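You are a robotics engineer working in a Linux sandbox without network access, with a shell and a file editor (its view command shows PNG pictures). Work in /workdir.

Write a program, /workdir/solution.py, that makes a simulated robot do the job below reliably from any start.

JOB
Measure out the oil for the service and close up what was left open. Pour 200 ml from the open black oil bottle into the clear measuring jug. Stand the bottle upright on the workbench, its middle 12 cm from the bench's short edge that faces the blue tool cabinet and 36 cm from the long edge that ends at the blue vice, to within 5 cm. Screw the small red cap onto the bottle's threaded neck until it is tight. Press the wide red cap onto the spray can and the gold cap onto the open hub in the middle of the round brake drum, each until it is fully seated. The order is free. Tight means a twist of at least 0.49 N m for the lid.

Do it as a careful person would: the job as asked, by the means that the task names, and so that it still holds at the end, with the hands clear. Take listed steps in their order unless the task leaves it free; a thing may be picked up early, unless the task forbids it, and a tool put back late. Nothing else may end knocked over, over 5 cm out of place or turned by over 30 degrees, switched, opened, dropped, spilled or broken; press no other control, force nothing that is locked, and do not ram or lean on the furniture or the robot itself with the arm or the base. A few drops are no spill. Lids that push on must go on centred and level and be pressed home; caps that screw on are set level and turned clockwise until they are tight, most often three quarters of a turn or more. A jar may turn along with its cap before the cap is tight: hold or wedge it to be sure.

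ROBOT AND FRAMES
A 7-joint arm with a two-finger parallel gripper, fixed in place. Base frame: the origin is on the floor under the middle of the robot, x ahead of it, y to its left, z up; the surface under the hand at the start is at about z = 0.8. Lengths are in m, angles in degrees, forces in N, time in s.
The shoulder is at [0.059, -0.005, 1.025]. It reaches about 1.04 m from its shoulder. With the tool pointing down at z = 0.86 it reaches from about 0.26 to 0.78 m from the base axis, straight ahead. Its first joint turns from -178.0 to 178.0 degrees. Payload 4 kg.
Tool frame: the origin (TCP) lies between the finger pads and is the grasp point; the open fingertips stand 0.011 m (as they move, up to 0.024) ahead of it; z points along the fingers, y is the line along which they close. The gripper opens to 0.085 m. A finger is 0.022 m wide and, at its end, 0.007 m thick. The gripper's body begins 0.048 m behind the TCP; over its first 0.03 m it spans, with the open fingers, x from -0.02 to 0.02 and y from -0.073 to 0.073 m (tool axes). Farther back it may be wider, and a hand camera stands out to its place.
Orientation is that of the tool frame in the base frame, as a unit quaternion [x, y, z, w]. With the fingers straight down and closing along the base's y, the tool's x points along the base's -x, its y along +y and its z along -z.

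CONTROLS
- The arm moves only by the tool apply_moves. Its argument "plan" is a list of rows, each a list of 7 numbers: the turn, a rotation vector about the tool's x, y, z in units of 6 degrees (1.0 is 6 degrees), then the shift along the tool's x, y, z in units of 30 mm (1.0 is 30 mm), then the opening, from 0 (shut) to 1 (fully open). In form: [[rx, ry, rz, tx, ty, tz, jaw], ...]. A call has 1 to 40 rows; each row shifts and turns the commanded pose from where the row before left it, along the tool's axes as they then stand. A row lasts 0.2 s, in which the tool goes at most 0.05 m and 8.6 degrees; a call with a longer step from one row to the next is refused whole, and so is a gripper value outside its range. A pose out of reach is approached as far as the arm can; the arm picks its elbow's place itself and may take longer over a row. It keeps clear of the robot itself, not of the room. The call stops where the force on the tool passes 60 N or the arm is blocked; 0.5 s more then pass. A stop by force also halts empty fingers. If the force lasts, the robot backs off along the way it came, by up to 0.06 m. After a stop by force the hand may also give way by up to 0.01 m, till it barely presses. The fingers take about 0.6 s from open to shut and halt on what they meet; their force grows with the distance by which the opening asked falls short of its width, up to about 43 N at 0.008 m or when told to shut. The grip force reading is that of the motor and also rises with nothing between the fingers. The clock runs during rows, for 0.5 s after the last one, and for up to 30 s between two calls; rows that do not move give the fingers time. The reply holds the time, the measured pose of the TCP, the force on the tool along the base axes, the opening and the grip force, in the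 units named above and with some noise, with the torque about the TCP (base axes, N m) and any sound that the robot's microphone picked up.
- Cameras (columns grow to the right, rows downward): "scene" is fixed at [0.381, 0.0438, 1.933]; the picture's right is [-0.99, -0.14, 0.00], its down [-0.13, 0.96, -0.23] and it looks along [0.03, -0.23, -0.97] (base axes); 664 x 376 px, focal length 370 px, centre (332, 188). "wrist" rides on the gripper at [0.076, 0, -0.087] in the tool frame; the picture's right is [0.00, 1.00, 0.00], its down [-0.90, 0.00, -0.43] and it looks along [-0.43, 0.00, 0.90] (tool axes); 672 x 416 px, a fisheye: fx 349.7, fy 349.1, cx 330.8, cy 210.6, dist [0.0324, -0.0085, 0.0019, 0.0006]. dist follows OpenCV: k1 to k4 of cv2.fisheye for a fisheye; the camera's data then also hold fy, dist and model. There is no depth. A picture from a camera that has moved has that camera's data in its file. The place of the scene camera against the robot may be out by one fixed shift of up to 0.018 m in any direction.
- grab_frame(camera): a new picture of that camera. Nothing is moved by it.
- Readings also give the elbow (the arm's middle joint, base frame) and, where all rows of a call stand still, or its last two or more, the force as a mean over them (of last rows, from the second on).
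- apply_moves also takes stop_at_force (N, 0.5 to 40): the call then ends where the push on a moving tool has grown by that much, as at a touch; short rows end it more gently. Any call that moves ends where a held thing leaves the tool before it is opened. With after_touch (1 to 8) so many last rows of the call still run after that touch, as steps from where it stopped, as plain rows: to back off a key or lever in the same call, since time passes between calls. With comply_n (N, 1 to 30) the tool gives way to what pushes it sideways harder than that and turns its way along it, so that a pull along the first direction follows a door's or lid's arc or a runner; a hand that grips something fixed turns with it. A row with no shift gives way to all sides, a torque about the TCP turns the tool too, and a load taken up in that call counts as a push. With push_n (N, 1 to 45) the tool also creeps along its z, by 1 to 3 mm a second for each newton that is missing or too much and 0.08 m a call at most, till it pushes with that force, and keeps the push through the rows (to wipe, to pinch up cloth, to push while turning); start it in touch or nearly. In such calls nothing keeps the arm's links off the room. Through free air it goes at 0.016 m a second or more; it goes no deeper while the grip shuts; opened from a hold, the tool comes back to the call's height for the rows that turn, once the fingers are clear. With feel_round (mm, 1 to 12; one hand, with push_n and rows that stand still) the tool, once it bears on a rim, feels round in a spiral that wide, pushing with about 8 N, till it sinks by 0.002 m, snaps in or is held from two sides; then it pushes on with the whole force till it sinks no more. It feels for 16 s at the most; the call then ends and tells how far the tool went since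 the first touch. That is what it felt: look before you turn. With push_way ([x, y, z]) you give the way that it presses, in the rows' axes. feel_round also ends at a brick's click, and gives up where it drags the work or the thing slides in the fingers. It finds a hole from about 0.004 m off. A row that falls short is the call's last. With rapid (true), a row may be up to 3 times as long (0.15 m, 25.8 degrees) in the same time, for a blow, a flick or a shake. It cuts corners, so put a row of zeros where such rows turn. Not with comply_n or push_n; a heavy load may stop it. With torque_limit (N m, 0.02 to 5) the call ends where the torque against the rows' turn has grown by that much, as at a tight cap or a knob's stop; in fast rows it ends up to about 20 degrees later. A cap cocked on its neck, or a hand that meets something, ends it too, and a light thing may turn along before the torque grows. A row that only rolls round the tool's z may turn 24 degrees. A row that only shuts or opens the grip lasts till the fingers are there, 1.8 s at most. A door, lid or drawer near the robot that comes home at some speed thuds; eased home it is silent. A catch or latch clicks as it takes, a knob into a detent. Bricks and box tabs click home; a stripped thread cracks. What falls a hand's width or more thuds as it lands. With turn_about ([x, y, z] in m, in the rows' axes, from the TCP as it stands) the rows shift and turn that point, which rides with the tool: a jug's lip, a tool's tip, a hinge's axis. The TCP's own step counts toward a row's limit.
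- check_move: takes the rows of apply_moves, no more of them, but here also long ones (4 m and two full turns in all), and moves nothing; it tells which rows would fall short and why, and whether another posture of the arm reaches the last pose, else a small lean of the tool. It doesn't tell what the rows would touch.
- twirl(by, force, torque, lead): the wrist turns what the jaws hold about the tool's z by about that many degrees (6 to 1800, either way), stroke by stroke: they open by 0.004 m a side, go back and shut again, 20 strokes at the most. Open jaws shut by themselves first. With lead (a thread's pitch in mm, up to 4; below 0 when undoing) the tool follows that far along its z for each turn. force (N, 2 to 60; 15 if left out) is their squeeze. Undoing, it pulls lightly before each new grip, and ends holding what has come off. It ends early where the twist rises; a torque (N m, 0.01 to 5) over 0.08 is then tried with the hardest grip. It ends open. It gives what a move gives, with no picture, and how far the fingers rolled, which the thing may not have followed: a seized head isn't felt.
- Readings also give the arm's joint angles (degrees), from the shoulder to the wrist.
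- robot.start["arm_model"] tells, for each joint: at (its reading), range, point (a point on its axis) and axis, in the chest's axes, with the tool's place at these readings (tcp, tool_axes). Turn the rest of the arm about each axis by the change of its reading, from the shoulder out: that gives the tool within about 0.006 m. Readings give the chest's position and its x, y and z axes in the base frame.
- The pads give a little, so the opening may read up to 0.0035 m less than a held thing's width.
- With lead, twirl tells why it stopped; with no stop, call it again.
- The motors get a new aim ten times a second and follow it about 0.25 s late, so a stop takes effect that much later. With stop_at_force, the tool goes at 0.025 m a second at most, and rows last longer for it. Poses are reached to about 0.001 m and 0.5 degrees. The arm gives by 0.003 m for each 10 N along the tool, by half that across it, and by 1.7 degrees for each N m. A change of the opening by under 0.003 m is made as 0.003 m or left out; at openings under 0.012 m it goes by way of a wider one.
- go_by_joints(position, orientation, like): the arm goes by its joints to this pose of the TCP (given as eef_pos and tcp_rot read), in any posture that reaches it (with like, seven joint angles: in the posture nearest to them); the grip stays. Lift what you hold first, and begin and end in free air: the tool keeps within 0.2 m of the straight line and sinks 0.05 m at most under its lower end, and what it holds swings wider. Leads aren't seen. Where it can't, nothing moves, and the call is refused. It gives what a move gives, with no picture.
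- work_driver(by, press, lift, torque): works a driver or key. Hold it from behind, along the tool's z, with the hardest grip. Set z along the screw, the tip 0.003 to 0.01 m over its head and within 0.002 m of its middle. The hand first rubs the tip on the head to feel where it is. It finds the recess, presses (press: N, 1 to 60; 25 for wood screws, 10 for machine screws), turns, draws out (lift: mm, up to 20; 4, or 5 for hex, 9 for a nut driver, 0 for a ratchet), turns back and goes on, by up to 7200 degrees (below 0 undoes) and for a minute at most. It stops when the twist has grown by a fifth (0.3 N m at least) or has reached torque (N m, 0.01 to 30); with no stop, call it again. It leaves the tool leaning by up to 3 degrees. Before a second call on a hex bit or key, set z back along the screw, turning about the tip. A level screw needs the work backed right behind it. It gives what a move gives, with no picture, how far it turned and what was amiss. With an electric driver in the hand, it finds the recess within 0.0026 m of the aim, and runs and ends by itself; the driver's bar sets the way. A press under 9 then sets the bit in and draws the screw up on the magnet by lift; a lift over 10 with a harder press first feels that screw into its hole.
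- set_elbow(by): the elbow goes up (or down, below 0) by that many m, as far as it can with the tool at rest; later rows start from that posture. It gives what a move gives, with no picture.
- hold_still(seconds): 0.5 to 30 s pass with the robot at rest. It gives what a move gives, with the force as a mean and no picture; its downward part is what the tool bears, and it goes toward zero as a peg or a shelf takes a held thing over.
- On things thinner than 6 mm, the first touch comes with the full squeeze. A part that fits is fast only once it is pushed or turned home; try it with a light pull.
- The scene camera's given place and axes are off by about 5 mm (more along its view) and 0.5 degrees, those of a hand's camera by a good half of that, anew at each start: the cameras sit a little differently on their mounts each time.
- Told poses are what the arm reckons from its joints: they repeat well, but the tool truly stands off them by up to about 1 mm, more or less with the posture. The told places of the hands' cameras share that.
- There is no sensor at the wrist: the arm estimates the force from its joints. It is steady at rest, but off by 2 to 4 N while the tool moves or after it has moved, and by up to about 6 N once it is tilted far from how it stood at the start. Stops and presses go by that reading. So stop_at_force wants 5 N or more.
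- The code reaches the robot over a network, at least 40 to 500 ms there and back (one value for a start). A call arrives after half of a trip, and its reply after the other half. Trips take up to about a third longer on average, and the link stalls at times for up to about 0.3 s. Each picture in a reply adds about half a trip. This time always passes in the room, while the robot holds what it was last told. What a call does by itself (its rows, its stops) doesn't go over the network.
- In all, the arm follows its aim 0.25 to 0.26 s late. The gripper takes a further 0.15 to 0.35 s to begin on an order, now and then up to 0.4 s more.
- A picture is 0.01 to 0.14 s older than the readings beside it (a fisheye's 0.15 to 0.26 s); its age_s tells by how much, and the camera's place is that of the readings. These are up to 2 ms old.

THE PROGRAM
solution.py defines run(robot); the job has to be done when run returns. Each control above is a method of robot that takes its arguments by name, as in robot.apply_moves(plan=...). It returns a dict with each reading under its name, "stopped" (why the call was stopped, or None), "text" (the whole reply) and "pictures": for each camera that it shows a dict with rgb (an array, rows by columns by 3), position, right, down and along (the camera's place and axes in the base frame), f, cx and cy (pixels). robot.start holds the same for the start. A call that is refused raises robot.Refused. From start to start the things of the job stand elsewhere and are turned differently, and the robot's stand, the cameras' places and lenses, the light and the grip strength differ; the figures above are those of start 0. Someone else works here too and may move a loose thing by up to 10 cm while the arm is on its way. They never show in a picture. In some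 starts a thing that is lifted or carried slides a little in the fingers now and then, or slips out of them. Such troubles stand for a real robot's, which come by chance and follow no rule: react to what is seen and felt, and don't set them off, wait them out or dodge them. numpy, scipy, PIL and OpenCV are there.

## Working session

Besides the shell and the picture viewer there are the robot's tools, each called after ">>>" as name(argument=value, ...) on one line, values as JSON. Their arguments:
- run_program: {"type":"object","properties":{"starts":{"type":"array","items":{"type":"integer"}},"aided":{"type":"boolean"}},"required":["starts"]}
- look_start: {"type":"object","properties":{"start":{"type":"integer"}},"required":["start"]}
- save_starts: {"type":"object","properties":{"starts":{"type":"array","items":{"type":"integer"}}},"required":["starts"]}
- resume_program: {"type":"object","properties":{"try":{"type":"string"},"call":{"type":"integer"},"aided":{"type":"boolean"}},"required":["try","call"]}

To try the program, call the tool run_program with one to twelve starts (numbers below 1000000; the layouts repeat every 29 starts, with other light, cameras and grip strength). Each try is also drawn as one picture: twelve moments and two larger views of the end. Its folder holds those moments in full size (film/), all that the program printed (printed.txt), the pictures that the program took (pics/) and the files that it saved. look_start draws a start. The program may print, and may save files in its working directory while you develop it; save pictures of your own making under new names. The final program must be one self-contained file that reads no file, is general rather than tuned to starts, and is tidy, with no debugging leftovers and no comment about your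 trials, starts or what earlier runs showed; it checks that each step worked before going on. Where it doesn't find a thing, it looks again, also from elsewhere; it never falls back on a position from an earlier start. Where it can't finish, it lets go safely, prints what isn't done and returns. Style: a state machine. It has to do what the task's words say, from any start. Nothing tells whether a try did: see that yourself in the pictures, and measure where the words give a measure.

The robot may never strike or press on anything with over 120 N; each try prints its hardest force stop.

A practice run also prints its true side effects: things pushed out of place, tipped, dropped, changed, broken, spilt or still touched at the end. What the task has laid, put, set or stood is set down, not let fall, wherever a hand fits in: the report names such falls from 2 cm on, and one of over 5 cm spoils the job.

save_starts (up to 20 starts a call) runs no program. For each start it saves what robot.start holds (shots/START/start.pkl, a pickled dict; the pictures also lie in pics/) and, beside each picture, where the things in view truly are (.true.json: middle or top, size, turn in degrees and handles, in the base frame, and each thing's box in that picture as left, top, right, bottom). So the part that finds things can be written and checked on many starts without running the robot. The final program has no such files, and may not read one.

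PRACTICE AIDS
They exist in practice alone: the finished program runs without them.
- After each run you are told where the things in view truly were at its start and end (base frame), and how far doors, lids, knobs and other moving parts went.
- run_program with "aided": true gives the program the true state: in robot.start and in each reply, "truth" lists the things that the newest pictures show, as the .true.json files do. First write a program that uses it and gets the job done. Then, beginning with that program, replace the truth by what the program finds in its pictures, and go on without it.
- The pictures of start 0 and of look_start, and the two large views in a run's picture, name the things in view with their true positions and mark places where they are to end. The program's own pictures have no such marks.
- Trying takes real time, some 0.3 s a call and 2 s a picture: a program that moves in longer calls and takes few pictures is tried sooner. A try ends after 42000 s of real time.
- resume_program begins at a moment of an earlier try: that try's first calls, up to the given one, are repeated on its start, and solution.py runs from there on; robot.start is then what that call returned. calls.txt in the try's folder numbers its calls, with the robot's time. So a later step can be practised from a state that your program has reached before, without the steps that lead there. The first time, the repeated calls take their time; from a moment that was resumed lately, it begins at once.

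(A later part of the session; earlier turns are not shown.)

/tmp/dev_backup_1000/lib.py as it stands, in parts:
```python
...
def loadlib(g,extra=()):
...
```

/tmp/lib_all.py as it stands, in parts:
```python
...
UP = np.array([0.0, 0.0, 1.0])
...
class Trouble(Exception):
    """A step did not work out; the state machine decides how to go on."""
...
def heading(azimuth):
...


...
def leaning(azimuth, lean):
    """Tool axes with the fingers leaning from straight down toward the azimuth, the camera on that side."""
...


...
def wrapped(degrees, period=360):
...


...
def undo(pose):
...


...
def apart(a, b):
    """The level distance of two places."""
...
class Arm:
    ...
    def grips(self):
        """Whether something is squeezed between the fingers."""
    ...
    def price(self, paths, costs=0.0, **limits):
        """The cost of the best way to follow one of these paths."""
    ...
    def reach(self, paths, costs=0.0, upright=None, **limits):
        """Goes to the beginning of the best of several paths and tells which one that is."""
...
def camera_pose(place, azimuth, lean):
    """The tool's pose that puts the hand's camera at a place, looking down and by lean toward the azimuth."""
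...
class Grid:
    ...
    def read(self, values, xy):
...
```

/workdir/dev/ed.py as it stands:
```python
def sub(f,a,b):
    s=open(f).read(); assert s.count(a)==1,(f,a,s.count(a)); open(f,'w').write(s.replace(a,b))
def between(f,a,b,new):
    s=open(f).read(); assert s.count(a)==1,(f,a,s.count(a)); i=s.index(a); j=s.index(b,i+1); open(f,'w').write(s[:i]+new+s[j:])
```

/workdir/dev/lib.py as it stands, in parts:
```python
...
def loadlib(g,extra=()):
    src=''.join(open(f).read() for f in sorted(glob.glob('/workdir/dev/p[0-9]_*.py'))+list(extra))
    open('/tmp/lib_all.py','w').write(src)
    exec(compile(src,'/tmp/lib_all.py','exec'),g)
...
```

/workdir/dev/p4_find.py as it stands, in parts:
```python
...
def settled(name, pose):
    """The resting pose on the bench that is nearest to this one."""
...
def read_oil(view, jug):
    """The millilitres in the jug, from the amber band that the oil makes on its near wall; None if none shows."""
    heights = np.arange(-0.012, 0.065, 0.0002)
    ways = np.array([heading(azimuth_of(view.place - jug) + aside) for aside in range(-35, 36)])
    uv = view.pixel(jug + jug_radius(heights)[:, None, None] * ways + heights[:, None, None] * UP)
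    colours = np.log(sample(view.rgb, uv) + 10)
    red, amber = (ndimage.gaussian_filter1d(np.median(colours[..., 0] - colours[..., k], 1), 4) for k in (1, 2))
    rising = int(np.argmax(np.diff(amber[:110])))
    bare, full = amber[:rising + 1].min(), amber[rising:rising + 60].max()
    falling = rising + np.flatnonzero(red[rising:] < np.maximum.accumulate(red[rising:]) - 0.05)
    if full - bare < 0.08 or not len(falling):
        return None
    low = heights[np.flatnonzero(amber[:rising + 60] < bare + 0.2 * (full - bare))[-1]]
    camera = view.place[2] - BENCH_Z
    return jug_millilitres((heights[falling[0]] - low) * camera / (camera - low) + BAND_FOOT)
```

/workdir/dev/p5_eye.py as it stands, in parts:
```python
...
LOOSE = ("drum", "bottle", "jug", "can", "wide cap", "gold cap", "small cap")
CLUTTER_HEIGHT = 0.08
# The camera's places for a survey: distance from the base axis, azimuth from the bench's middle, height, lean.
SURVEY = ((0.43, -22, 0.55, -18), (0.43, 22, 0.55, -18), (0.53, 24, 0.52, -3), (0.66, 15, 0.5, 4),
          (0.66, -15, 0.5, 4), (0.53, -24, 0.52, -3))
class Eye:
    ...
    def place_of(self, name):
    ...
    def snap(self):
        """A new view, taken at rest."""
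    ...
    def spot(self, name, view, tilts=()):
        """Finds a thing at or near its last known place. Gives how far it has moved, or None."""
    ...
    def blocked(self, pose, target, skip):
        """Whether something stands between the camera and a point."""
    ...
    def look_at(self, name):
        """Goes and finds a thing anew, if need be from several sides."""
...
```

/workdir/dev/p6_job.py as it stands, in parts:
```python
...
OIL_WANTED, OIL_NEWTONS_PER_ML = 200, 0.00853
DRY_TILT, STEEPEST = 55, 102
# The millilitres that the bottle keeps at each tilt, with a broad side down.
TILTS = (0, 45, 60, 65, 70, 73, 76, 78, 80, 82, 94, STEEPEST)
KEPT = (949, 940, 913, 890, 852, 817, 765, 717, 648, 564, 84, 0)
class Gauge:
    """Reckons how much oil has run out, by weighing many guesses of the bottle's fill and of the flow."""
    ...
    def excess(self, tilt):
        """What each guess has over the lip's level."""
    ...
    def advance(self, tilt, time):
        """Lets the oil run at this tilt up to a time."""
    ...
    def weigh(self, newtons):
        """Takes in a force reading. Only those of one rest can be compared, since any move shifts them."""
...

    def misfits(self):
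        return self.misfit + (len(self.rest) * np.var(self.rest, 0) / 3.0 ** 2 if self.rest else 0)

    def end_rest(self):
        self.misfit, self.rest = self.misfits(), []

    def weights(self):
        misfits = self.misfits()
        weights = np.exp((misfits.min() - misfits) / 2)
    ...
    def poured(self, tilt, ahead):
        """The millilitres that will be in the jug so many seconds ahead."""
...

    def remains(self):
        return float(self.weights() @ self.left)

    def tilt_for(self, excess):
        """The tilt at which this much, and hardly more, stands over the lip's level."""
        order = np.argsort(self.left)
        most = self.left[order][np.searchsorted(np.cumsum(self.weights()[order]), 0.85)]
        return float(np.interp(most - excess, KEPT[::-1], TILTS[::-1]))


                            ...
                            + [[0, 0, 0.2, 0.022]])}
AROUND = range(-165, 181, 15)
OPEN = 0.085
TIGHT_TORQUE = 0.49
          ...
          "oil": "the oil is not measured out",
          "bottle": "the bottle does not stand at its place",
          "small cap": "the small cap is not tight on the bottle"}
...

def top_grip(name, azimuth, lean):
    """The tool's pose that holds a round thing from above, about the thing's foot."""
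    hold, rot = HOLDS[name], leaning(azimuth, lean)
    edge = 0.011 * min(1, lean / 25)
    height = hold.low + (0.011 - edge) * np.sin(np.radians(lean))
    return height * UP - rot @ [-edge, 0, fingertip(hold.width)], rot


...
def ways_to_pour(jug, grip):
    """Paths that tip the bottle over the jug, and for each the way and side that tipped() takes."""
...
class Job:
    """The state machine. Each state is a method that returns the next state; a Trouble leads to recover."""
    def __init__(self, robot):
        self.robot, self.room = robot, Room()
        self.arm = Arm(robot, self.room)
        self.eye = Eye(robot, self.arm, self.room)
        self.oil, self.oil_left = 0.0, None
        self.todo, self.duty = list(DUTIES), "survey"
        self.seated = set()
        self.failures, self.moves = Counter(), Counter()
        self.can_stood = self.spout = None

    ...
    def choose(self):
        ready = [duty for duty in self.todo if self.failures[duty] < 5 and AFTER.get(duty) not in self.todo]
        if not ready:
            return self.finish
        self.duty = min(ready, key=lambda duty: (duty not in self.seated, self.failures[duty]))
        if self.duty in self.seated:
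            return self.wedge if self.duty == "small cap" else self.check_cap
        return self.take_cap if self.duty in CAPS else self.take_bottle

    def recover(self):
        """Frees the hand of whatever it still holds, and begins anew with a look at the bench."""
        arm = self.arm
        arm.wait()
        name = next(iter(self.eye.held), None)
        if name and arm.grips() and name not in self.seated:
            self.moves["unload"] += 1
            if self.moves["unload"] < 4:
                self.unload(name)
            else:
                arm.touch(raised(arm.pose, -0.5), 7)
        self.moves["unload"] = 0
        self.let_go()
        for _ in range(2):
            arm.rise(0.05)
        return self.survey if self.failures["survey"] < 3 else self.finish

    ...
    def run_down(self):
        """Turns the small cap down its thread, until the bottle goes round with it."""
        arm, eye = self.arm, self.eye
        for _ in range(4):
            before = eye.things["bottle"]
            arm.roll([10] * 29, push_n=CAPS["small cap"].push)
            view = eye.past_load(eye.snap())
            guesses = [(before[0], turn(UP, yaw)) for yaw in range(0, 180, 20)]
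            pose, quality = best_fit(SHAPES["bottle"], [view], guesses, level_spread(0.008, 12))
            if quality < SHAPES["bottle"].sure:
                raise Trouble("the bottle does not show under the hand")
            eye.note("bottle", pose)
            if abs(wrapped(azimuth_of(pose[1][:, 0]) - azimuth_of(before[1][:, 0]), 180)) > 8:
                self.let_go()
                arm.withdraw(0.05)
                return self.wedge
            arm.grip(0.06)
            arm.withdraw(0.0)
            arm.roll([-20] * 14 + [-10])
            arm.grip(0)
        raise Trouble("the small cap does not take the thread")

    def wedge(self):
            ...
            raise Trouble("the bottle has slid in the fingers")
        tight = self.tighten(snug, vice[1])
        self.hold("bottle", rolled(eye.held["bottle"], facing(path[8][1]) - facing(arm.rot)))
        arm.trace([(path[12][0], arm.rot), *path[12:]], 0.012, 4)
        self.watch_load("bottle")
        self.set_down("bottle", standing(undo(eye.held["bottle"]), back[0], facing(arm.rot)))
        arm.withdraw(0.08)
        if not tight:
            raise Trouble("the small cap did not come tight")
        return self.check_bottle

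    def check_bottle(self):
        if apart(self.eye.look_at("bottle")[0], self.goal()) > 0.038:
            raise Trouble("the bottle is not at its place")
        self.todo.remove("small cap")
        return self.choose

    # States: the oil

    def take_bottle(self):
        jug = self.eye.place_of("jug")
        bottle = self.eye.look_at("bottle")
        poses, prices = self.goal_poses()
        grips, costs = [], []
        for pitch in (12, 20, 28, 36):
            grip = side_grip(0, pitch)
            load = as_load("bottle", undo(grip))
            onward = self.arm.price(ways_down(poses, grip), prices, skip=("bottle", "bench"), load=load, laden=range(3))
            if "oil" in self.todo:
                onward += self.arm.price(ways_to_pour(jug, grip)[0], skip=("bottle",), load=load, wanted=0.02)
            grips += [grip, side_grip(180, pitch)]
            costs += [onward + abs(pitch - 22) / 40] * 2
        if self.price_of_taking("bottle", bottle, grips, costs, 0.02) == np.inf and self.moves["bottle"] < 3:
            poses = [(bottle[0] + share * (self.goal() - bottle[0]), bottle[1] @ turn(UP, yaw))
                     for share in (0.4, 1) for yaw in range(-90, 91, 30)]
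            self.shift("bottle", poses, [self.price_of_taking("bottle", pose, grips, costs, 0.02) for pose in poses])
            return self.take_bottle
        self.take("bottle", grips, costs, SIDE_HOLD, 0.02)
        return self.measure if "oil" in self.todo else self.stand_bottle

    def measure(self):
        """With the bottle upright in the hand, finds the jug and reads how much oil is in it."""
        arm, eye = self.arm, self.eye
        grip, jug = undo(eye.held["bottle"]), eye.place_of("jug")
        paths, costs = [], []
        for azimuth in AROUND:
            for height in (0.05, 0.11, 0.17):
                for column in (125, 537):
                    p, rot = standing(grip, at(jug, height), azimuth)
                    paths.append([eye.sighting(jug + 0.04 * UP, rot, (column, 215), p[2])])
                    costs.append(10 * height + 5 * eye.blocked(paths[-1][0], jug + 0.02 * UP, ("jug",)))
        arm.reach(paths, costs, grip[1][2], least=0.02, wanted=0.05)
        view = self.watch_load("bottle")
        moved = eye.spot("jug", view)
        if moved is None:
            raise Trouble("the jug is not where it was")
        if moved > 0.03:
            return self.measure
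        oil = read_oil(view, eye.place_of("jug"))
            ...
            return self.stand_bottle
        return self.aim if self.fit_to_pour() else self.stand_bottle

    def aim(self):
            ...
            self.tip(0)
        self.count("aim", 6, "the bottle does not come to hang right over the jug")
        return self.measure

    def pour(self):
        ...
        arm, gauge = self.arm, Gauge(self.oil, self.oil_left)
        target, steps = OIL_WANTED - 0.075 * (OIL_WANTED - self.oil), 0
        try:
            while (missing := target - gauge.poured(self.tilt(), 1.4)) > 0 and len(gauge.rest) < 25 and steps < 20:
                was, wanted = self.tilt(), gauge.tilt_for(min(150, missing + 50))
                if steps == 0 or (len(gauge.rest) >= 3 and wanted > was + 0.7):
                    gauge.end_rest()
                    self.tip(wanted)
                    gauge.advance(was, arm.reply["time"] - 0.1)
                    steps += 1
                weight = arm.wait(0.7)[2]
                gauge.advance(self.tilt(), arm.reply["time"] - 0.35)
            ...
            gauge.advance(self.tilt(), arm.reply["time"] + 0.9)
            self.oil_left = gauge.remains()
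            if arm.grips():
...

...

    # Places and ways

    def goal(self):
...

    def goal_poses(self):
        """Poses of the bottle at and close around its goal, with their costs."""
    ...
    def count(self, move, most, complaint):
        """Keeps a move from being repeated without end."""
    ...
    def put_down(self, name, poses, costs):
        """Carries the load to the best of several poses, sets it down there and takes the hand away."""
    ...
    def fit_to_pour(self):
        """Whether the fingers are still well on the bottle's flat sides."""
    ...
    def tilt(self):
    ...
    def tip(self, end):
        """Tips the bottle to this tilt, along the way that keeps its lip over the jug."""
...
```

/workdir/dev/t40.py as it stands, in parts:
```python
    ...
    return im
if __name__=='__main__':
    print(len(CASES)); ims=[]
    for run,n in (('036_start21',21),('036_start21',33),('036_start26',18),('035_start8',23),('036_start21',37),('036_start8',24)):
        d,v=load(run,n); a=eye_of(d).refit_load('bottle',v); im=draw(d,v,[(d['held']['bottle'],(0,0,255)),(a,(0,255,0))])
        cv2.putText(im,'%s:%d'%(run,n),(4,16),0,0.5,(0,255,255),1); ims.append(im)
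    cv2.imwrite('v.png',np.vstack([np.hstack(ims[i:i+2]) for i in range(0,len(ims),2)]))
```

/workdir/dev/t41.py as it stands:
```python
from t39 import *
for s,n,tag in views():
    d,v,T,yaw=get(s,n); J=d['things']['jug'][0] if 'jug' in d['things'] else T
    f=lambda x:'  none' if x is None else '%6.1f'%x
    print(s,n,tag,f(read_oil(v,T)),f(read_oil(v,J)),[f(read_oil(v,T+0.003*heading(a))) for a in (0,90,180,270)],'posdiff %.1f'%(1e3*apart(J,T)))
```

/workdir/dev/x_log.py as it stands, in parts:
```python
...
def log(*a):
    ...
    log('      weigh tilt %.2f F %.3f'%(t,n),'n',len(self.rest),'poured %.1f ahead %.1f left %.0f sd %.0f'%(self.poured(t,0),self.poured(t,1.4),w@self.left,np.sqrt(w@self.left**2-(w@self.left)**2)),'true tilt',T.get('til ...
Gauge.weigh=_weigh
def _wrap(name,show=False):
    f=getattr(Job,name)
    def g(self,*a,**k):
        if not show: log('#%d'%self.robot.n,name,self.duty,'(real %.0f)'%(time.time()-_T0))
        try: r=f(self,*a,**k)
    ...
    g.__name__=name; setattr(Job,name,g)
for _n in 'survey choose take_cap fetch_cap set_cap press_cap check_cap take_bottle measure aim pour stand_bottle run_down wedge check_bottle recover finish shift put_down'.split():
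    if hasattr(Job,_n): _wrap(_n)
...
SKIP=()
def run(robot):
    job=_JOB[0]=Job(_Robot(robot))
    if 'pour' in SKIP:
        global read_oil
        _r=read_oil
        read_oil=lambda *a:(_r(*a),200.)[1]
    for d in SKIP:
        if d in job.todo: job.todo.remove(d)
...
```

```bash
cd /workdir/dev; cat > /tmp/e2.py <<'EOF'
import sys; sys.path.insert(0,'/workdir/dev')
from ed import *
f='/workdir/dev/p4_find.py'
sub(f,"    falling = rising + np.flatnonzero(red[rising:] < np.maximum.accumulate(red[rising:]) - 0.05)\n",
"    falling = rising + 20 + np.flatnonzero(red[rising + 20:] < red[rising:-20] - 0.045)\n")
f='/workdir/dev/p5_eye.py'
s=open(f).read().rstrip('\n')+'''

    def oil_in_jug(self):
        """Reads the oil's level from close by, from side after side until three readings agree. None if none do."""
        jug = self.look_at("jug")[0]
        target, readings, taken = jug + 0.03 * UP, [], []
        choices = [(distance, azimuth) for distance in (0.19, 0.23, 0.28) for azimuth in AROUND]
        poses = [[camera_pose(target - distance * leaning(azimuth, 45)[:, 2], azimuth, 25)]
                 for distance, azimuth in choices]
        costs = [25 * distance + 9 * self.blocked(pose, jug + 0.045 * heading(azimuth + 180), ("jug",))
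                 for (distance, azimuth), (pose,) in zip(choices, poses)]
        for _ in range(6):
            stale = [sum(3 * max(0, 1 - abs(wrapped(azimuth - other)) / 40) for other in taken) for _, azimuth in choices]
            taken.append(choices[self.arm.reach(poses, np.add(costs, stale), least=0.025, wanted=0.04)][1])
            view = self.snap()
            if (self.spot("jug", view) or 0) > 0.015:
                raise Trouble("the jug was moved")
            readings.append(read_oil(view, jug))
            known = np.sort([reading for reading in readings if reading is not None])
            if len(known) > 2 and min(known[2:] - known[:-2]) < 9:
                return float(known[np.argmin(known[2:] - known[:-2]):][:3].mean())
        return None


'''
open(f,'w').write(s)
sub(f,'CLUTTER_HEIGHT = 0.08\n','CLUTTER_HEIGHT = 0.08\nAROUND = range(-165, 181, 15)\n')
f='/workdir/dev/p6_job.py'
sub(f,'AROUND = range(-165, 181, 15)\n','')
between(f,'    def misfits(self):','    def end_rest','''    def misfits(self):
        """How badly each guess fits. The first reading of a rest may have been taken before the arm had settled."""
        if len(self.rest) < 2:
            return self.misfit
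        every, later = (len(part) * np.var(part, 0) / 3.0 ** 2 for part in (self.rest, self.rest[1:]))
        return self.misfit + np.minimum(every, later + 10)

''')
sub(f,'np.cumsum(self.weights()[order]), 0.85)','np.cumsum(self.weights()[order]), 0.97)')
between(f,'          "bottle": "the bottle does not stand at its place",','def top_grip','''          "small cap": "the small cap is not tight on the bottle",
          "bottle": "the bottle does not stand at its place"}
AFTER = {"small cap": "oil", "bottle": "small cap"}


''')
between(f,'        ready = [duty for duty','    def recover','''        hopeful = [duty for duty in self.todo if self.failures[duty] < 5]
        ready = [duty for duty in hopeful if AFTER.get(duty) not in hopeful]
        if not ready:
            return self.finish
        self.duty = min(ready, key=lambda duty: (duty not in self.seated, self.failures[duty]))
        if self.duty in self.seated:
            return self.wedge if self.duty == "small cap" else self.check_cap
        if self.duty == "oil":
            return self.check_oil if self.oil_unread else self.take_bottle
        return self.check_bottle if self.duty == "bottle" else self.take_cap

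''')
sub(f,'        self.oil, self.oil_left = 0.0, None\n','        self.oil, self.oil_left, self.oil_unread = 0.0, None, False\n')
between(f,'''            raise Trouble("the small cap did not come tight")''','    def take_bottle','''            raise Trouble("the small cap did not come tight")
        self.todo.remove("small cap")
        return self.choose

    # States: the bottle and the oil

    def check_bottle(self):
        if apart(self.eye.look_at("bottle")[0], self.goal()) > 0.038:
            self.count("stand", 3, "the bottle does not come to stand at its place")
            return self.take_bottle
        self.todo.remove("bottle")
        return self.choose

''')
sub(f,'''        jug = self.eye.place_of("jug")
        bottle = self.eye.look_at("bottle")
        poses, prices = self.goal_poses()''','''        bottle = self.eye.look_at("bottle")
        poses, prices = self.goal_poses()''')
sub(f,'''            if "oil" in self.todo:
                onward += self.arm.price(ways_to_pour(jug, grip)[0], skip=("bottle",), load=load, wanted=0.02)''','''            if self.duty == "oil":
                paths = ways_to_pour(self.eye.place_of("jug"), grip)[0]
                onward += self.arm.price(paths, skip=("bottle",), load=load, wanted=0.02)''')
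between(f,'        return self.measure if "oil" in self.todo else self.stand_bottle','        arm, eye = self.arm, self.eye\n        grip, jug = undo(eye.held["bottle"]), eye.place_of("jug")\n        paths, costs','''        return self.find_jug if self.duty == "oil" else self.stand_bottle

    def find_jug(self):
        """With the bottle upright in the hand, looks where the jug stands."""
''')
between(f,'''            return self.measure
        oil = read_oil''','        return self.aim if self.fit_to_pour()','''            return self.find_jug
''')
sub(f,'''over the jug")
        return self.measure''','''over the jug")
        return self.find_jug''')
between(f,'        target, steps = OIL_WANTED - 0.075','        try:','        target, steps = OIL_WANTED - 0.04 * (OIL_WANTED - self.oil), 0\n')
sub(f,'gauge.tilt_for(min(150, missing + 50))','gauge.tilt_for(min(110, missing + 50))')
between(f,'            self.oil_left = gauge.remains()','    # Places and ways','''            self.oil, self.oil_left, self.oil_unread = gauge.poured(0, 0), gauge.remains(), True
            if arm.grips():
                self.tip(0)
        return self.stand_bottle

    def stand_bottle(self):
        self.put_down("bottle", *self.goal_poses())
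        return self.choose

    def check_oil(self):
        """Reads how much the jug holds; where its level can't be made out, what was metered has to do."""
        seen = self.eye.oil_in_jug()
        self.oil, self.oil_unread = self.oil if seen is None else seen, False
        print("The jug holds %.0f ml, as %s." % (self.oil, "metered" if seen is None else "seen"))
        if self.oil > OIL_WANTED - 7:
            self.todo.remove("oil")
        else:
            self.count("top up", 4, "the oil does not reach its mark")
        return self.choose

''')
sub(f,'steps < 20:','steps < 30:')
f='/workdir/dev/x_log.py'
sub(f,'take_bottle measure aim','take_bottle find_jug check_oil aim')
between(f,"    if 'pour' in SKIP:","    for d in SKIP:","""    if 'pour' in SKIP:
        def pour(self): self.tip(0); self.oil,self.oil_unread=200.,True; return self.stand_bottle
        Job.pour=pour
""")
sub(f,"Gauge.weigh=_weigh\n","""Gauge.weigh=_weigh
def _remains(self,_f=Gauge.remains):
    r=_f(self); w=self.weights(); log('  METERED %.1f sd %.1f left %.0f brisk %.1f scale %.2f'%(w@self.out,np.sqrt(max(0,w@self.out**2-(w@self.out)**2)),r,w@self.briskness,w@self.scale)); return r
Gauge.remains=_remains
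""")
EOF
python3 /tmp/e2.py; python3 t41.py | grep -E "far|48|36"; sed -n '/def find_jug/,/def stand_bottle/p' p6_job.py
```

```text
8 53 far  217.0  216.1 [' 212.6', ' 213.5', ' 212.2', ' 213.1'] posdiff 1.5
21 60 far  224.3  224.1 [' 220.6', ' 223.7', ' 220.8', ' 225.1'] posdiff 1.3
23 46 far  176.5  178.5 [' 177.9', ' 179.3', ' 176.8', ' 171.0'] posdiff 1.5
23 48 usual   82.1   77.4 ['  80.5', '  80.8', '  69.5', '  79.1'] posdiff 1.5
12 32 far  174.9  176.6 [' 168.7', ' 179.7', ' 178.0', ' 175.5'] posdiff 2.4
12 36 usual  175.3  176.5 [' 178.3', ' 177.0', ' 175.3', ' 174.9'] posdiff 2.4
5 45 far  175.9  175.7 [' 174.2', ' 173.4', ' 176.7', ' 174.6'] posdiff 1.9
26 40 far  209.8  210.2 [' 208.3', ' 212.5', ' 212.0', ' 206.6'] posdiff 2.8
    def find_jug(self):
        """With the bottle upright in the hand, looks where the jug stands."""
        arm, eye = self.arm, self.eye
        grip, jug = undo(eye.held["bottle"]), eye.place_of("jug")
        paths, costs = [], []
        for azimuth in AROUND:
            for height in (0.05, 0.11, 0.17):
                for column in (125, 537):
                    p, rot = standing(grip, at(jug, height), azimuth)
                    paths.append([eye.sighting(jug + 0.04 * UP, rot, (column, 215), p[2])])
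                    costs.append(10 * height + 5 * eye.blocked(paths[-1][0], jug + 0.02 * UP, ("jug",)))
        arm.reach(paths, costs, grip[1][2], least=0.02, wanted=0.05)
        view = self.watch_load("bottle")
        moved = eye.spot("jug", view)
        if moved is None:
            raise Trouble("the jug is not where it was")
        if moved > 0.03:
            return self.find_jug
        return self.aim if self.fit_to_pour() else self.stand_bottle

    def aim(self):
        """Brings the lip over the jug, short of the tilt at which oil runs, and looks whether all is still in place."""
        arm, eye = self.arm, self.eye
        grip, jug = undo(eye.held["bottle"]), eye.place_of("jug")
        paths, choices = ways_to_pour(jug, grip)
        self.spout = (jug, *choices[arm.reach(paths, upright=grip[1][2], wanted=0.02)])
        self.watch_load("bottle")
        if self.fit_to_pour():
            self.tip(DRY_TILT)
            moved = eye.spot("jug", self.watch_load("bottle"))
            if self.fit_to_pour() and (moved or 0) < 0.012:
                return self.pour
            self.tip(0)
        self.count("aim", 6, "the bottle does not come to hang right over the jug")
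        return self.find_jug

    def pour(self):
        """Tips the bottle step by step, and meters the oil by how the load lightens while the arm is at rest."""
        arm, gauge = self.arm, Gauge(self.oil, self.oil_left)
        target, steps = OIL_WANTED - 0.04 * (OIL_WANTED - self.oil), 0
        try:
            while (missing := target - gauge.poured(self.tilt(), 1.4)) > 0 and len(gauge.rest) < 25 and steps < 30:
                was, wanted = self.tilt(), gauge.tilt_for(min(110, missing + 50))
                if steps == 0 or (len(gauge.rest) >= 3 and wanted > was + 0.7):
                    gauge.end_rest()
                    self.tip(wanted)
                    gauge.advance(was, arm.reply["time"] - 0.1)
                    steps += 1
                weight = arm.wait(0.7)[2]
                gauge.advance(self.tilt(), arm.reply["time"] - 0.35)
                gauge.weigh(weight)
        finally:
            gauge.end_rest()
            gauge.advance(self.tilt(), arm.reply["time"] + 0.9)
            self.oil, self.oil_left, self.oil_unread = gauge.poured(0, 0), gauge.remains(), True
            if arm.grips():
                self.tip(0)
        return self.stand_bottle

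    def stand_bottle(self):
```

```bash
cd /workdir/dev; python3 - <<'EOF'
import sys; sys.path.insert(0,'/workdir/dev')
from ed import *
f='/workdir/dev/p6_job.py'
sub(f,'''    def take_bottle(self):
''','''    def take_bottle(self):
        self.count("take " + self.duty, 10, "the bottle has been taken up too often")
''')
sub(f,'''            self.count("stand", 3, "the bottle does not come to stand at its place")
''','')
EOF
cat > t42.py <<'EOF'
from lib import *
loadlib(globals())
from types import SimpleNamespace as NS
rng=np.random.default_rng(0)
def trial(fill,oil0=0,left=None,show=False):
    S=NS(t=0.,tilt=55.,left=fill,out=oil0,off=0.,b=rng.uniform(10,20),e=rng.uniform(1.3,1.7),k=rng.uniform(.92,1.08),w=0.,n=0,flowt=0,first=0)
    def run(dt):
        for _ in range(int(dt/0.05)):
            q=S.b*(max(0,S.k*(S.left-np.interp(S.tilt,TILTS,KEPT)))/100)**S.e*0.05; S.out+=q; S.left-=q/S.k; S.t+=0.05; S.flowt+=0.05*(q>0.01)
    arm=NS(reply={'time':0},grips=lambda:True)
    def wait(s):
        run(0.3); run(s/2); f=S.off+S.out*0.00853+rng.normal(0,0.02)+S.first; S.first=0; run(s/2); arm.reply['time']=S.t; run(0.3); S.n+=1; return [0,0,f]
    arm.wait=wait
    def tip(a):
        run(0.3+0.35)
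        big=abs(a-S.tilt)
        for x in np.linspace(S.tilt,a,2+int(big/5))[1:]: S.tilt=x; run(0.2)
        run(0.15); arm.reply['time']=S.t; run(0.3); S.off=rng.normal(0,2); S.first=rng.normal(0,0.12)*(big>4)
        if show: print('%.1f(%.0f)'%(a,S.out),end=' ')
    j=NS(arm=arm,oil=oil0,oil_left=left,tilt=lambda:S.tilt,tip=tip,stand_bottle=None)
    Job.pour(j)
    return S.out,j.oil,S.n,S.flowt,S.left,j.oil_left
for fill in (400,530,630,760,850,900):
    r=np.array([trial(fill,show=k==0) for k in range(30)]); print('\n',fill,'true %.1f±%.1f metered %.1f weighs %.0f flow time %.0f'%(r[:,0].mean(),r[:,0].std(),r[:,1].mean(),r[:,2].mean(),r[:,3].mean()))
for o in (192,185,170,50):
    r=np.array([trial(450,o,450+rng.normal(0,15),show=k==0) for k in range(30)]); print('\n',o,'true %.1f±%.1f metered %.1f weighs %.0f flow time %.0f'%(r[:,0].mean(),r[:,0].std(),r[:,1].mean(),r[:,2].mean(),r[:,3].mean()))
EOF
export OMP_NUM_THREADS=1; python3 t42.py
```

```text
73.5(0) 75.8(0) 79.6(0) 81.8(0) 84.1(0) 86.5(1) 88.1(9) 88.9(48) 89.6(72) 90.4(102) 91.2(132) 92.0(180) 0.0(189) 
 400 true 197.0±8.9 metered 193.5 weighs 50 flow time 44
73.5(0) 74.9(0) 78.6(0) 81.0(0) 82.1(0) 84.6(6) 85.3(48) 86.1(74) 86.9(107) 87.7(141) 88.4(185) 0.0(199) 
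 530 true 199.3±11.5 metered 193.3 weighs 45 flow time 43
73.5(0) 77.2(0) 80.0(0) 81.5(3) 82.2(24) 83.0(54) 83.7(81) 84.5(114) 85.3(153) 0.0(194) 
 630 true 201.2±10.1 metered 193.0 weighs 41 flow time 42
73.5(0) 78.4(4) 79.1(32) 80.0(55) 80.9(85) 81.7(117) 82.4(164) 0.0(175) 
 760 true 197.9±13.4 metered 193.2 weighs 36 flow time 42
73.5(2) 75.3(14) 76.8(32) 78.0(56) 78.8(81) 79.6(106) 80.3(147) 0.0(184) 
 850 true 200.4±20.5 metered 193.1 weighs 32 flow time 43
73.5(8) 74.5(45) 76.4(71) 77.8(101) 78.5(130) 79.3(169) 0.0(180) 
 900 true 202.7±16.4 metered 193.3 weighs 28 flow time 38
84.9(192) 0.0(192) 
 192 true 202.0±5.6 metered 201.4 weighs 5 flow time 7
85.3(185) 86.0(191) 0.0(208) 
 185 true 199.1±8.8 metered 201.5 weighs 7 flow time 8
85.6(171) 86.5(186) 0.0(200) 
 170 true 201.4±8.6 metered 200.2 weighs 11 flow time 13
86.6(55) 87.7(87) 88.4(123) 89.1(158) 89.8(206) 0.0(213) 
 50 true 197.9±17.2 metered 195.4 weighs 26 flow time 33
```

```bash
cd /workdir/dev; python3 - <<'EOF'
import sys; sys.path.insert(0,'/workdir/dev')
from ed import *
f='/workdir/dev/p6_job.py'
between(f,'            while (missing := target','                weight = arm.wait(0.7)[2]','''            while (missing := target - gauge.poured(self.tilt(), 1.4)) > 0 and len(gauge.rest) < 25 and steps < 20:
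                was = self.tilt()
                if steps == 0 or (len(gauge.rest) >= 3 and gauge.head(was) < min(LOW_HEAD, HEAD_K * missing)):
                    gauge.end_rest()
                    self.tip(max(was + 0.5, gauge.tilt_for(min(HIGH_HEAD, missing + HEAD_PLUS))))
                    gauge.advance(was, arm.reply["time"] - 0.1)
                    steps += 1
''')
sub(f,'''    def remains(self):''','''    def head(self, tilt):
        return float(self.weights() @ self.excess(tilt))

    def remains(self):''')
sub(f,'DRY_TILT, STEEPEST = 55, 102\n','DRY_TILT, STEEPEST = 55, 102\nLOW_HEAD, HIGH_HEAD, HEAD_K, HEAD_PLUS = 35, 120, 2.5, 50\n')
s=open('t42.py').read(); s=s[:s.index('for fill in (400')]
open('t42.py','w').write(s+'''
if __name__=='__main__':
  for LOW_HEAD,HIGH_HEAD,HEAD_K,HEAD_PLUS in eval(sys.argv[1]):
    r=np.array([trial(rng.uniform(480,820),show=k==0) for k in range(100)]); print('\\n',LOW_HEAD,HIGH_HEAD,HEAD_K,HEAD_PLUS,'true %.1f±%.1f metered %.1f weighs %.0f flow time %.0f'%(r[:,0].mean(),r[:,0].std(),r[:,1].mean(),r[:,2].mean(),r[:,3].mean()),end=' | ')
    for o in (190,175):
        r=np.array([trial(450,o,450+rng.normal(0,15)) for k in range(50)]); print(o,'true %.1f±%.1f met %.1f n %.0f t %.0f'%(r[:,0].mean(),r[:,0].std(),r[:,1].mean(),r[:,2].mean(),r[:,3].mean()),end=' | ')
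    print()
''')
EOF
export OMP_NUM_THREADS=1; python3 t42.py "[(35,120,2.5,50),(25,120,2.5,50),(35,150,2.5,50)]" > /tmp/a.txt & python3 t42.py "[(35,180,2.5,50),(25,150,2.5,40),(45,150,2.5,60)]"; wait; cat /tmp/a.txt
```

```text
77.1(0) 82.2(10) 84.2(112) 0.0(183) 
 35 180 2.5 50 true 200.4±10.8 metered 192.6 weighs 29 flow time 31 | 190 true 199.4±8.1 met 203.1 n 5 t 6 | 175 true 199.5±10.1 met 200.5 n 8 t 10 | 
75.8(0) 79.4(7) 82.1(92) 0.0(193) 
 25 150 2.5 40 true 200.4±9.2 metered 191.9 weighs 37 flow time 39 | 190 true 199.8±7.5 met 201.6 n 8 t 7 | 175 true 200.7±8.2 met 200.9 n 10 t 13 | 
75.8(0) 78.8(0) 82.4(0) 85.8(9) 87.5(71) 88.8(137) 89.3(196) 0.0(209) 
 45 150 2.5 60 true 200.9±7.9 metered 192.8 weighs 30 flow time 32 | 190 true 200.7±7.9 met 202.3 n 4 t 5 | 175 true 200.4±10.5 met 201.8 n 6 t 9 | 
74.1(0) 79.3(1) 80.3(9) 81.8(39) 83.6(101) 84.2(161) 0.0(186) 
 35 120 2.5 50 true 200.7±6.8 metered 192.5 weighs 40 flow time 41 | 190 true 199.9±7.1 met 202.1 n 5 t 6 | 175 true 199.6±12.1 met 201.0 n 8 t 11 | 
74.1(0) 78.6(0) 80.4(0) 83.1(0) 85.4(9) 87.5(88) 88.9(165) 0.0(203) 
 25 120 2.5 50 true 201.6±6.7 metered 192.5 weighs 42 flow time 43 | 190 true 199.8±7.2 met 202.4 n 5 t 6 | 175 true 198.3±11.2 met 200.8 n 8 t 10 | 
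75.8(0) 77.7(0) 80.6(0) 83.9(0) 87.1(14) 89.4(117) 0.0(201) 
 35 150 2.5 50 true 199.9±8.5 metered 192.6 weighs 33 flow time 34 | 190 true 199.5±6.9 met 201.9 n 5 t 6 | 175 true 199.9±10.9 met 201.3 n 8 t 11 | 
```

```bash
cd /workdir/dev; sed -i 's/len(gauge.rest) >= 3 and gauge.head/len(gauge.rest) >= MIN_N and gauge.head/; s/^LOW_HEAD, HIGH_HEAD, HEAD_K, HEAD_PLUS = 35, 120, 2.5, 50/LOW_HEAD, HIGH_HEAD, HEAD_K, HEAD_PLUS, MIN_N = 35, 120, 2.5, 50, 3/' p6_job.py; sed -i 's/LOW_HEAD,HIGH_HEAD,HEAD_K,HEAD_PLUS/LOW_HEAD,HIGH_HEAD,HEAD_K,HEAD_PLUS,MIN_N/g' t42.py; export OMP_NUM_THREADS=1; python3 t42.py "[(35,120,2.5,35,5),(35,120,2,30,5),(35,130,2,40,6)]" > /tmp/a.txt & python3 t42.py "[(35,120,2.5,50,5),(35,120,2,35,4),(35,150,2,35,5)]"; wait; cat /tmp/a.txt
```

```text
74.1(0) 79.5(1) 81.4(17) 82.8(75) 84.4(133) 84.9(186) 0.0(202) 
 35 120 2.5 50 5 true 200.6±7.5 metered 192.5 weighs 42 flow time 40 | 190 true 200.8±9.0 met 202.2 n 6 t 6 | 175 true 200.2±9.6 met 200.4 n 9 t 11 | 
74.1(0) 78.9(0) 81.1(1) 83.4(15) 85.1(97) 85.6(163) 0.0(192) 
 35 120 2 35 4 true 198.1±8.8 metered 192.5 weighs 44 flow time 43 | 190 true 199.7±6.4 met 201.6 n 9 t 8 | 175 true 200.8±8.9 met 200.6 n 12 t 15 | 
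75.8(2) 79.3(29) 81.1(114) 81.6(174) 0.0(202) 
 35 150 2 35 5 true 200.0±7.6 metered 192.3 weighs 39 flow time 38 | 190 true 199.8±6.8 met 201.3 n 10 t 8 | 175 true 197.6±8.8 met 200.1 n 14 t 14 | 
74.1(0) 79.5(1) 81.4(17) 82.8(75) 84.0(132) 84.5(173) 0.0(200) 
 35 120 2.5 35 5 true 200.7±8.5 metered 192.6 weighs 44 flow time 43 | 190 true 201.1±8.0 met 201.5 n 10 t 9 | 175 true 199.2±8.5 met 200.5 n 12 t 13 | 
74.1(0) 79.2(0) 81.8(2) 83.5(20) 85.1(81) 85.9(146) 86.4(179) 0.0(199) 
 35 120 2 30 5 true 200.8±8.3 metered 192.5 weighs 45 flow time 45 | 190 true 201.0±5.6 met 200.9 n 12 t 10 | 175 true 201.7±6.4 met 200.3 n 15 t 16 | 
74.7(0) 79.2(0) 82.4(0) 85.6(5) 87.4(62) 88.8(137) 0.0(191) 
 35 130 2 40 6 true 199.5±8.7 metered 192.4 weighs 43 flow time 41 | 190 true 200.3±6.5 met 201.2 n 9 t 8 | 175 true 200.3±8.8 met 200.6 n 12 t 14 | 
```

```bash
cd /workdir; python3 - <<'EOF'
import glob,re
for f in sorted(glob.glob('runs/03[56]*/log.txt')):
    rests=[]
    for l in open(f):
        m=re.search(r'^\s*(\S+)\s+weigh tilt (\S+) F (\S+) n (\d+)',l)
        if m:
            if m[4]=='1': rests.append([])
            rests[-1].append((float(m[1]),float(m[2]),float(m[3])))
    print(f)
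    for r in rests: print('   t %.1f tilt %.1f/%.1f'%(r[0][0],r[0][1],r[-1][1]),' '.join('%.0f'%((b[2]-a[2])*100) for a,b in zip(r,r[1:])))
EOF
```

```text
runs/035_start15/log.txt
   t 193.4 tilt 78.9/78.9 6 6
   t 198.1 tilt 80.7/80.8 12 12
   t 202.7 tilt 81.7/81.7 2 11 6 8 4 3 6 4 4 0 0
   t 219.0 tilt 82.3/82.4 2 7 3 2 2 4 0 1
   t 250.0 tilt 83.0/83.0 1 -1
   t 272.6 tilt 83.2/83.2 4 0 2
runs/035_start21/log.txt
   t 240.3 tilt 79.0/79.0 -7 1
   t 246.2 tilt 84.0/84.0 3 3
   t 252.2 tilt 86.9/86.9 22 11
   t 258.0 tilt 88.0/88.0 17 9 12 7 6 2 7
   t 294.5 tilt 88.7/88.7 7 1 6
runs/035_start4/log.txt
   t 190.2 tilt 78.9/78.9 1 0
   t 195.1 tilt 83.4/83.4 -1 1
   t 199.9 tilt 87.5/87.5 28 18 13 9 8 6
   t 210.0 tilt 88.2/88.2 9 9 7
   t 247.5 tilt 88.8/88.9 13 7 7 7
runs/035_start8/log.txt
   t 268.6 tilt 79.1/79.1 -1 3
   t 273.4 tilt 83.5/83.5 21 10 8
   t 279.5 tilt 84.5/84.5 11 9 8 6 4 4 4 3 2
   t 293.6 tilt 85.2/85.2 7 4 6 2
   t 320.5 tilt 85.9/86.0 5 5 1 3 1 2 3 1 3 2 2 1 0 1 1 5
runs/036_start12/log.txt
   t 188.8 tilt 79.1/79.1 8 5
   t 193.8 tilt 81.1/81.1 18 12
   t 199.0 tilt 82.6/82.7 17 11 10 8 6 5 2
runs/036_start21/log.txt
   t 342.1 tilt 79.1/79.1 5 1
   t 347.8 tilt 82.6/82.6 -1 -5
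   t 353.7 tilt 87.2/87.3 37 25 15 12 10 9
   t 438.9 tilt 87.7/87.7 10 8 6
   t 466.9 tilt 88.3/88.3 
runs/036_start23/log.txt
   t 215.3 tilt 78.9/78.9 9 6
   t 220.3 tilt 81.3/81.5 20 12 14 9 6 9 4 6 3 4 1
   t 237.7 tilt 82.0/82.0 5 3 1 4
runs/036_start26/log.txt
   t 166.3 tilt 79.5/79.5 -9 9
   t 171.3 tilt 84.4/84.5 41 25 20 16
runs/036_start5/log.txt
   t 178.2 tilt 79.0/79.0 -1 -4
   t 183.2 tilt 84.5/84.5 36 28 20 13 9
runs/036_start8/log.txt
   t 213.9 tilt 79.4/79.4 -26 0
   t 219.0 tilt 84.7/85.0 32 18 13 12 10 9 9 4 7 2 4 3 0 1 3 1
   t 326.8 tilt 86.3/86.3 6 7 3 5 5
```

```bash
cd /workdir/dev; python3 - <<'EOF'
import sys; sys.path.insert(0,'/workdir/dev')
from ed import *
f='/workdir/dev/p6_job.py'
between(f,'    def misfits(self):','    def end_rest','''    def misfits(self):
        return self.misfit + (len(self.rest) * np.var(self.rest, 0) / 3.0 ** 2 if self.rest else 0)

''')
sub(f,'LOW_HEAD, HIGH_HEAD, HEAD_K, HEAD_PLUS, MIN_N = 35, 120, 2.5, 50, 3\n','')
between(f,'    def pour(self):','        finally:','''    def pour(self):
        """Tips the bottle step by step, and meters the oil by how the load lightens while the arm is at rest."""
        arm, gauge = self.arm, Gauge(self.oil, self.oil_left)
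        target, steps = OIL_WANTED - 0.05 * (OIL_WANTED - self.oil), 0
        try:
            self.tip(gauge.tilt_for(min(80, target - self.oil + 35)))
            gauge.advance(0, arm.reply["time"] - 0.1)
            arm.wait()
            while (missing := target - gauge.poured(self.tilt(), 1.4)) > 0 and len(gauge.rest) < 25 and steps < 20:
                was = self.tilt()
                if len(gauge.rest) >= 4 and gauge.head(was) < min(35, 2 * missing):
                    gauge.end_rest()
                    self.tip(max(was + 0.5, gauge.tilt_for(min(125, missing + 35))))
                    gauge.advance(was, arm.reply["time"] - 0.1)
                    steps += 1
                weight = arm.wait(0.7)[2]
                gauge.advance(self.tilt(), arm.reply["time"] - 0.35)
                gauge.weigh(weight)
''')
s=open('t42.py').read().replace('def wait(s):','def wait(s=0.5):').replace("for LOW_HEAD,HIGH_HEAD,HEAD_K,HEAD_PLUS,MIN_N in eval(sys.argv[1]):","for _ in (0,):").replace("LOW_HEAD,HIGH_HEAD,HEAD_K,HEAD_PLUS,MIN_N,","")
open('t42.py','w').write(s)
EOF
export OMP_NUM_THREADS=1; python3 t42.py
```

```text
71.2(0) 78.2(0) 80.3(3) 82.2(46) 83.8(116) 0.0(179) 
 true 196.7±8.2 metered 190.3 weighs 45 flow time 43 | 190 true 200.8±5.2 met 201.1 n 11 t 9 | 175 true 200.6±6.2 met 200.0 n 13 t 14 | 
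```

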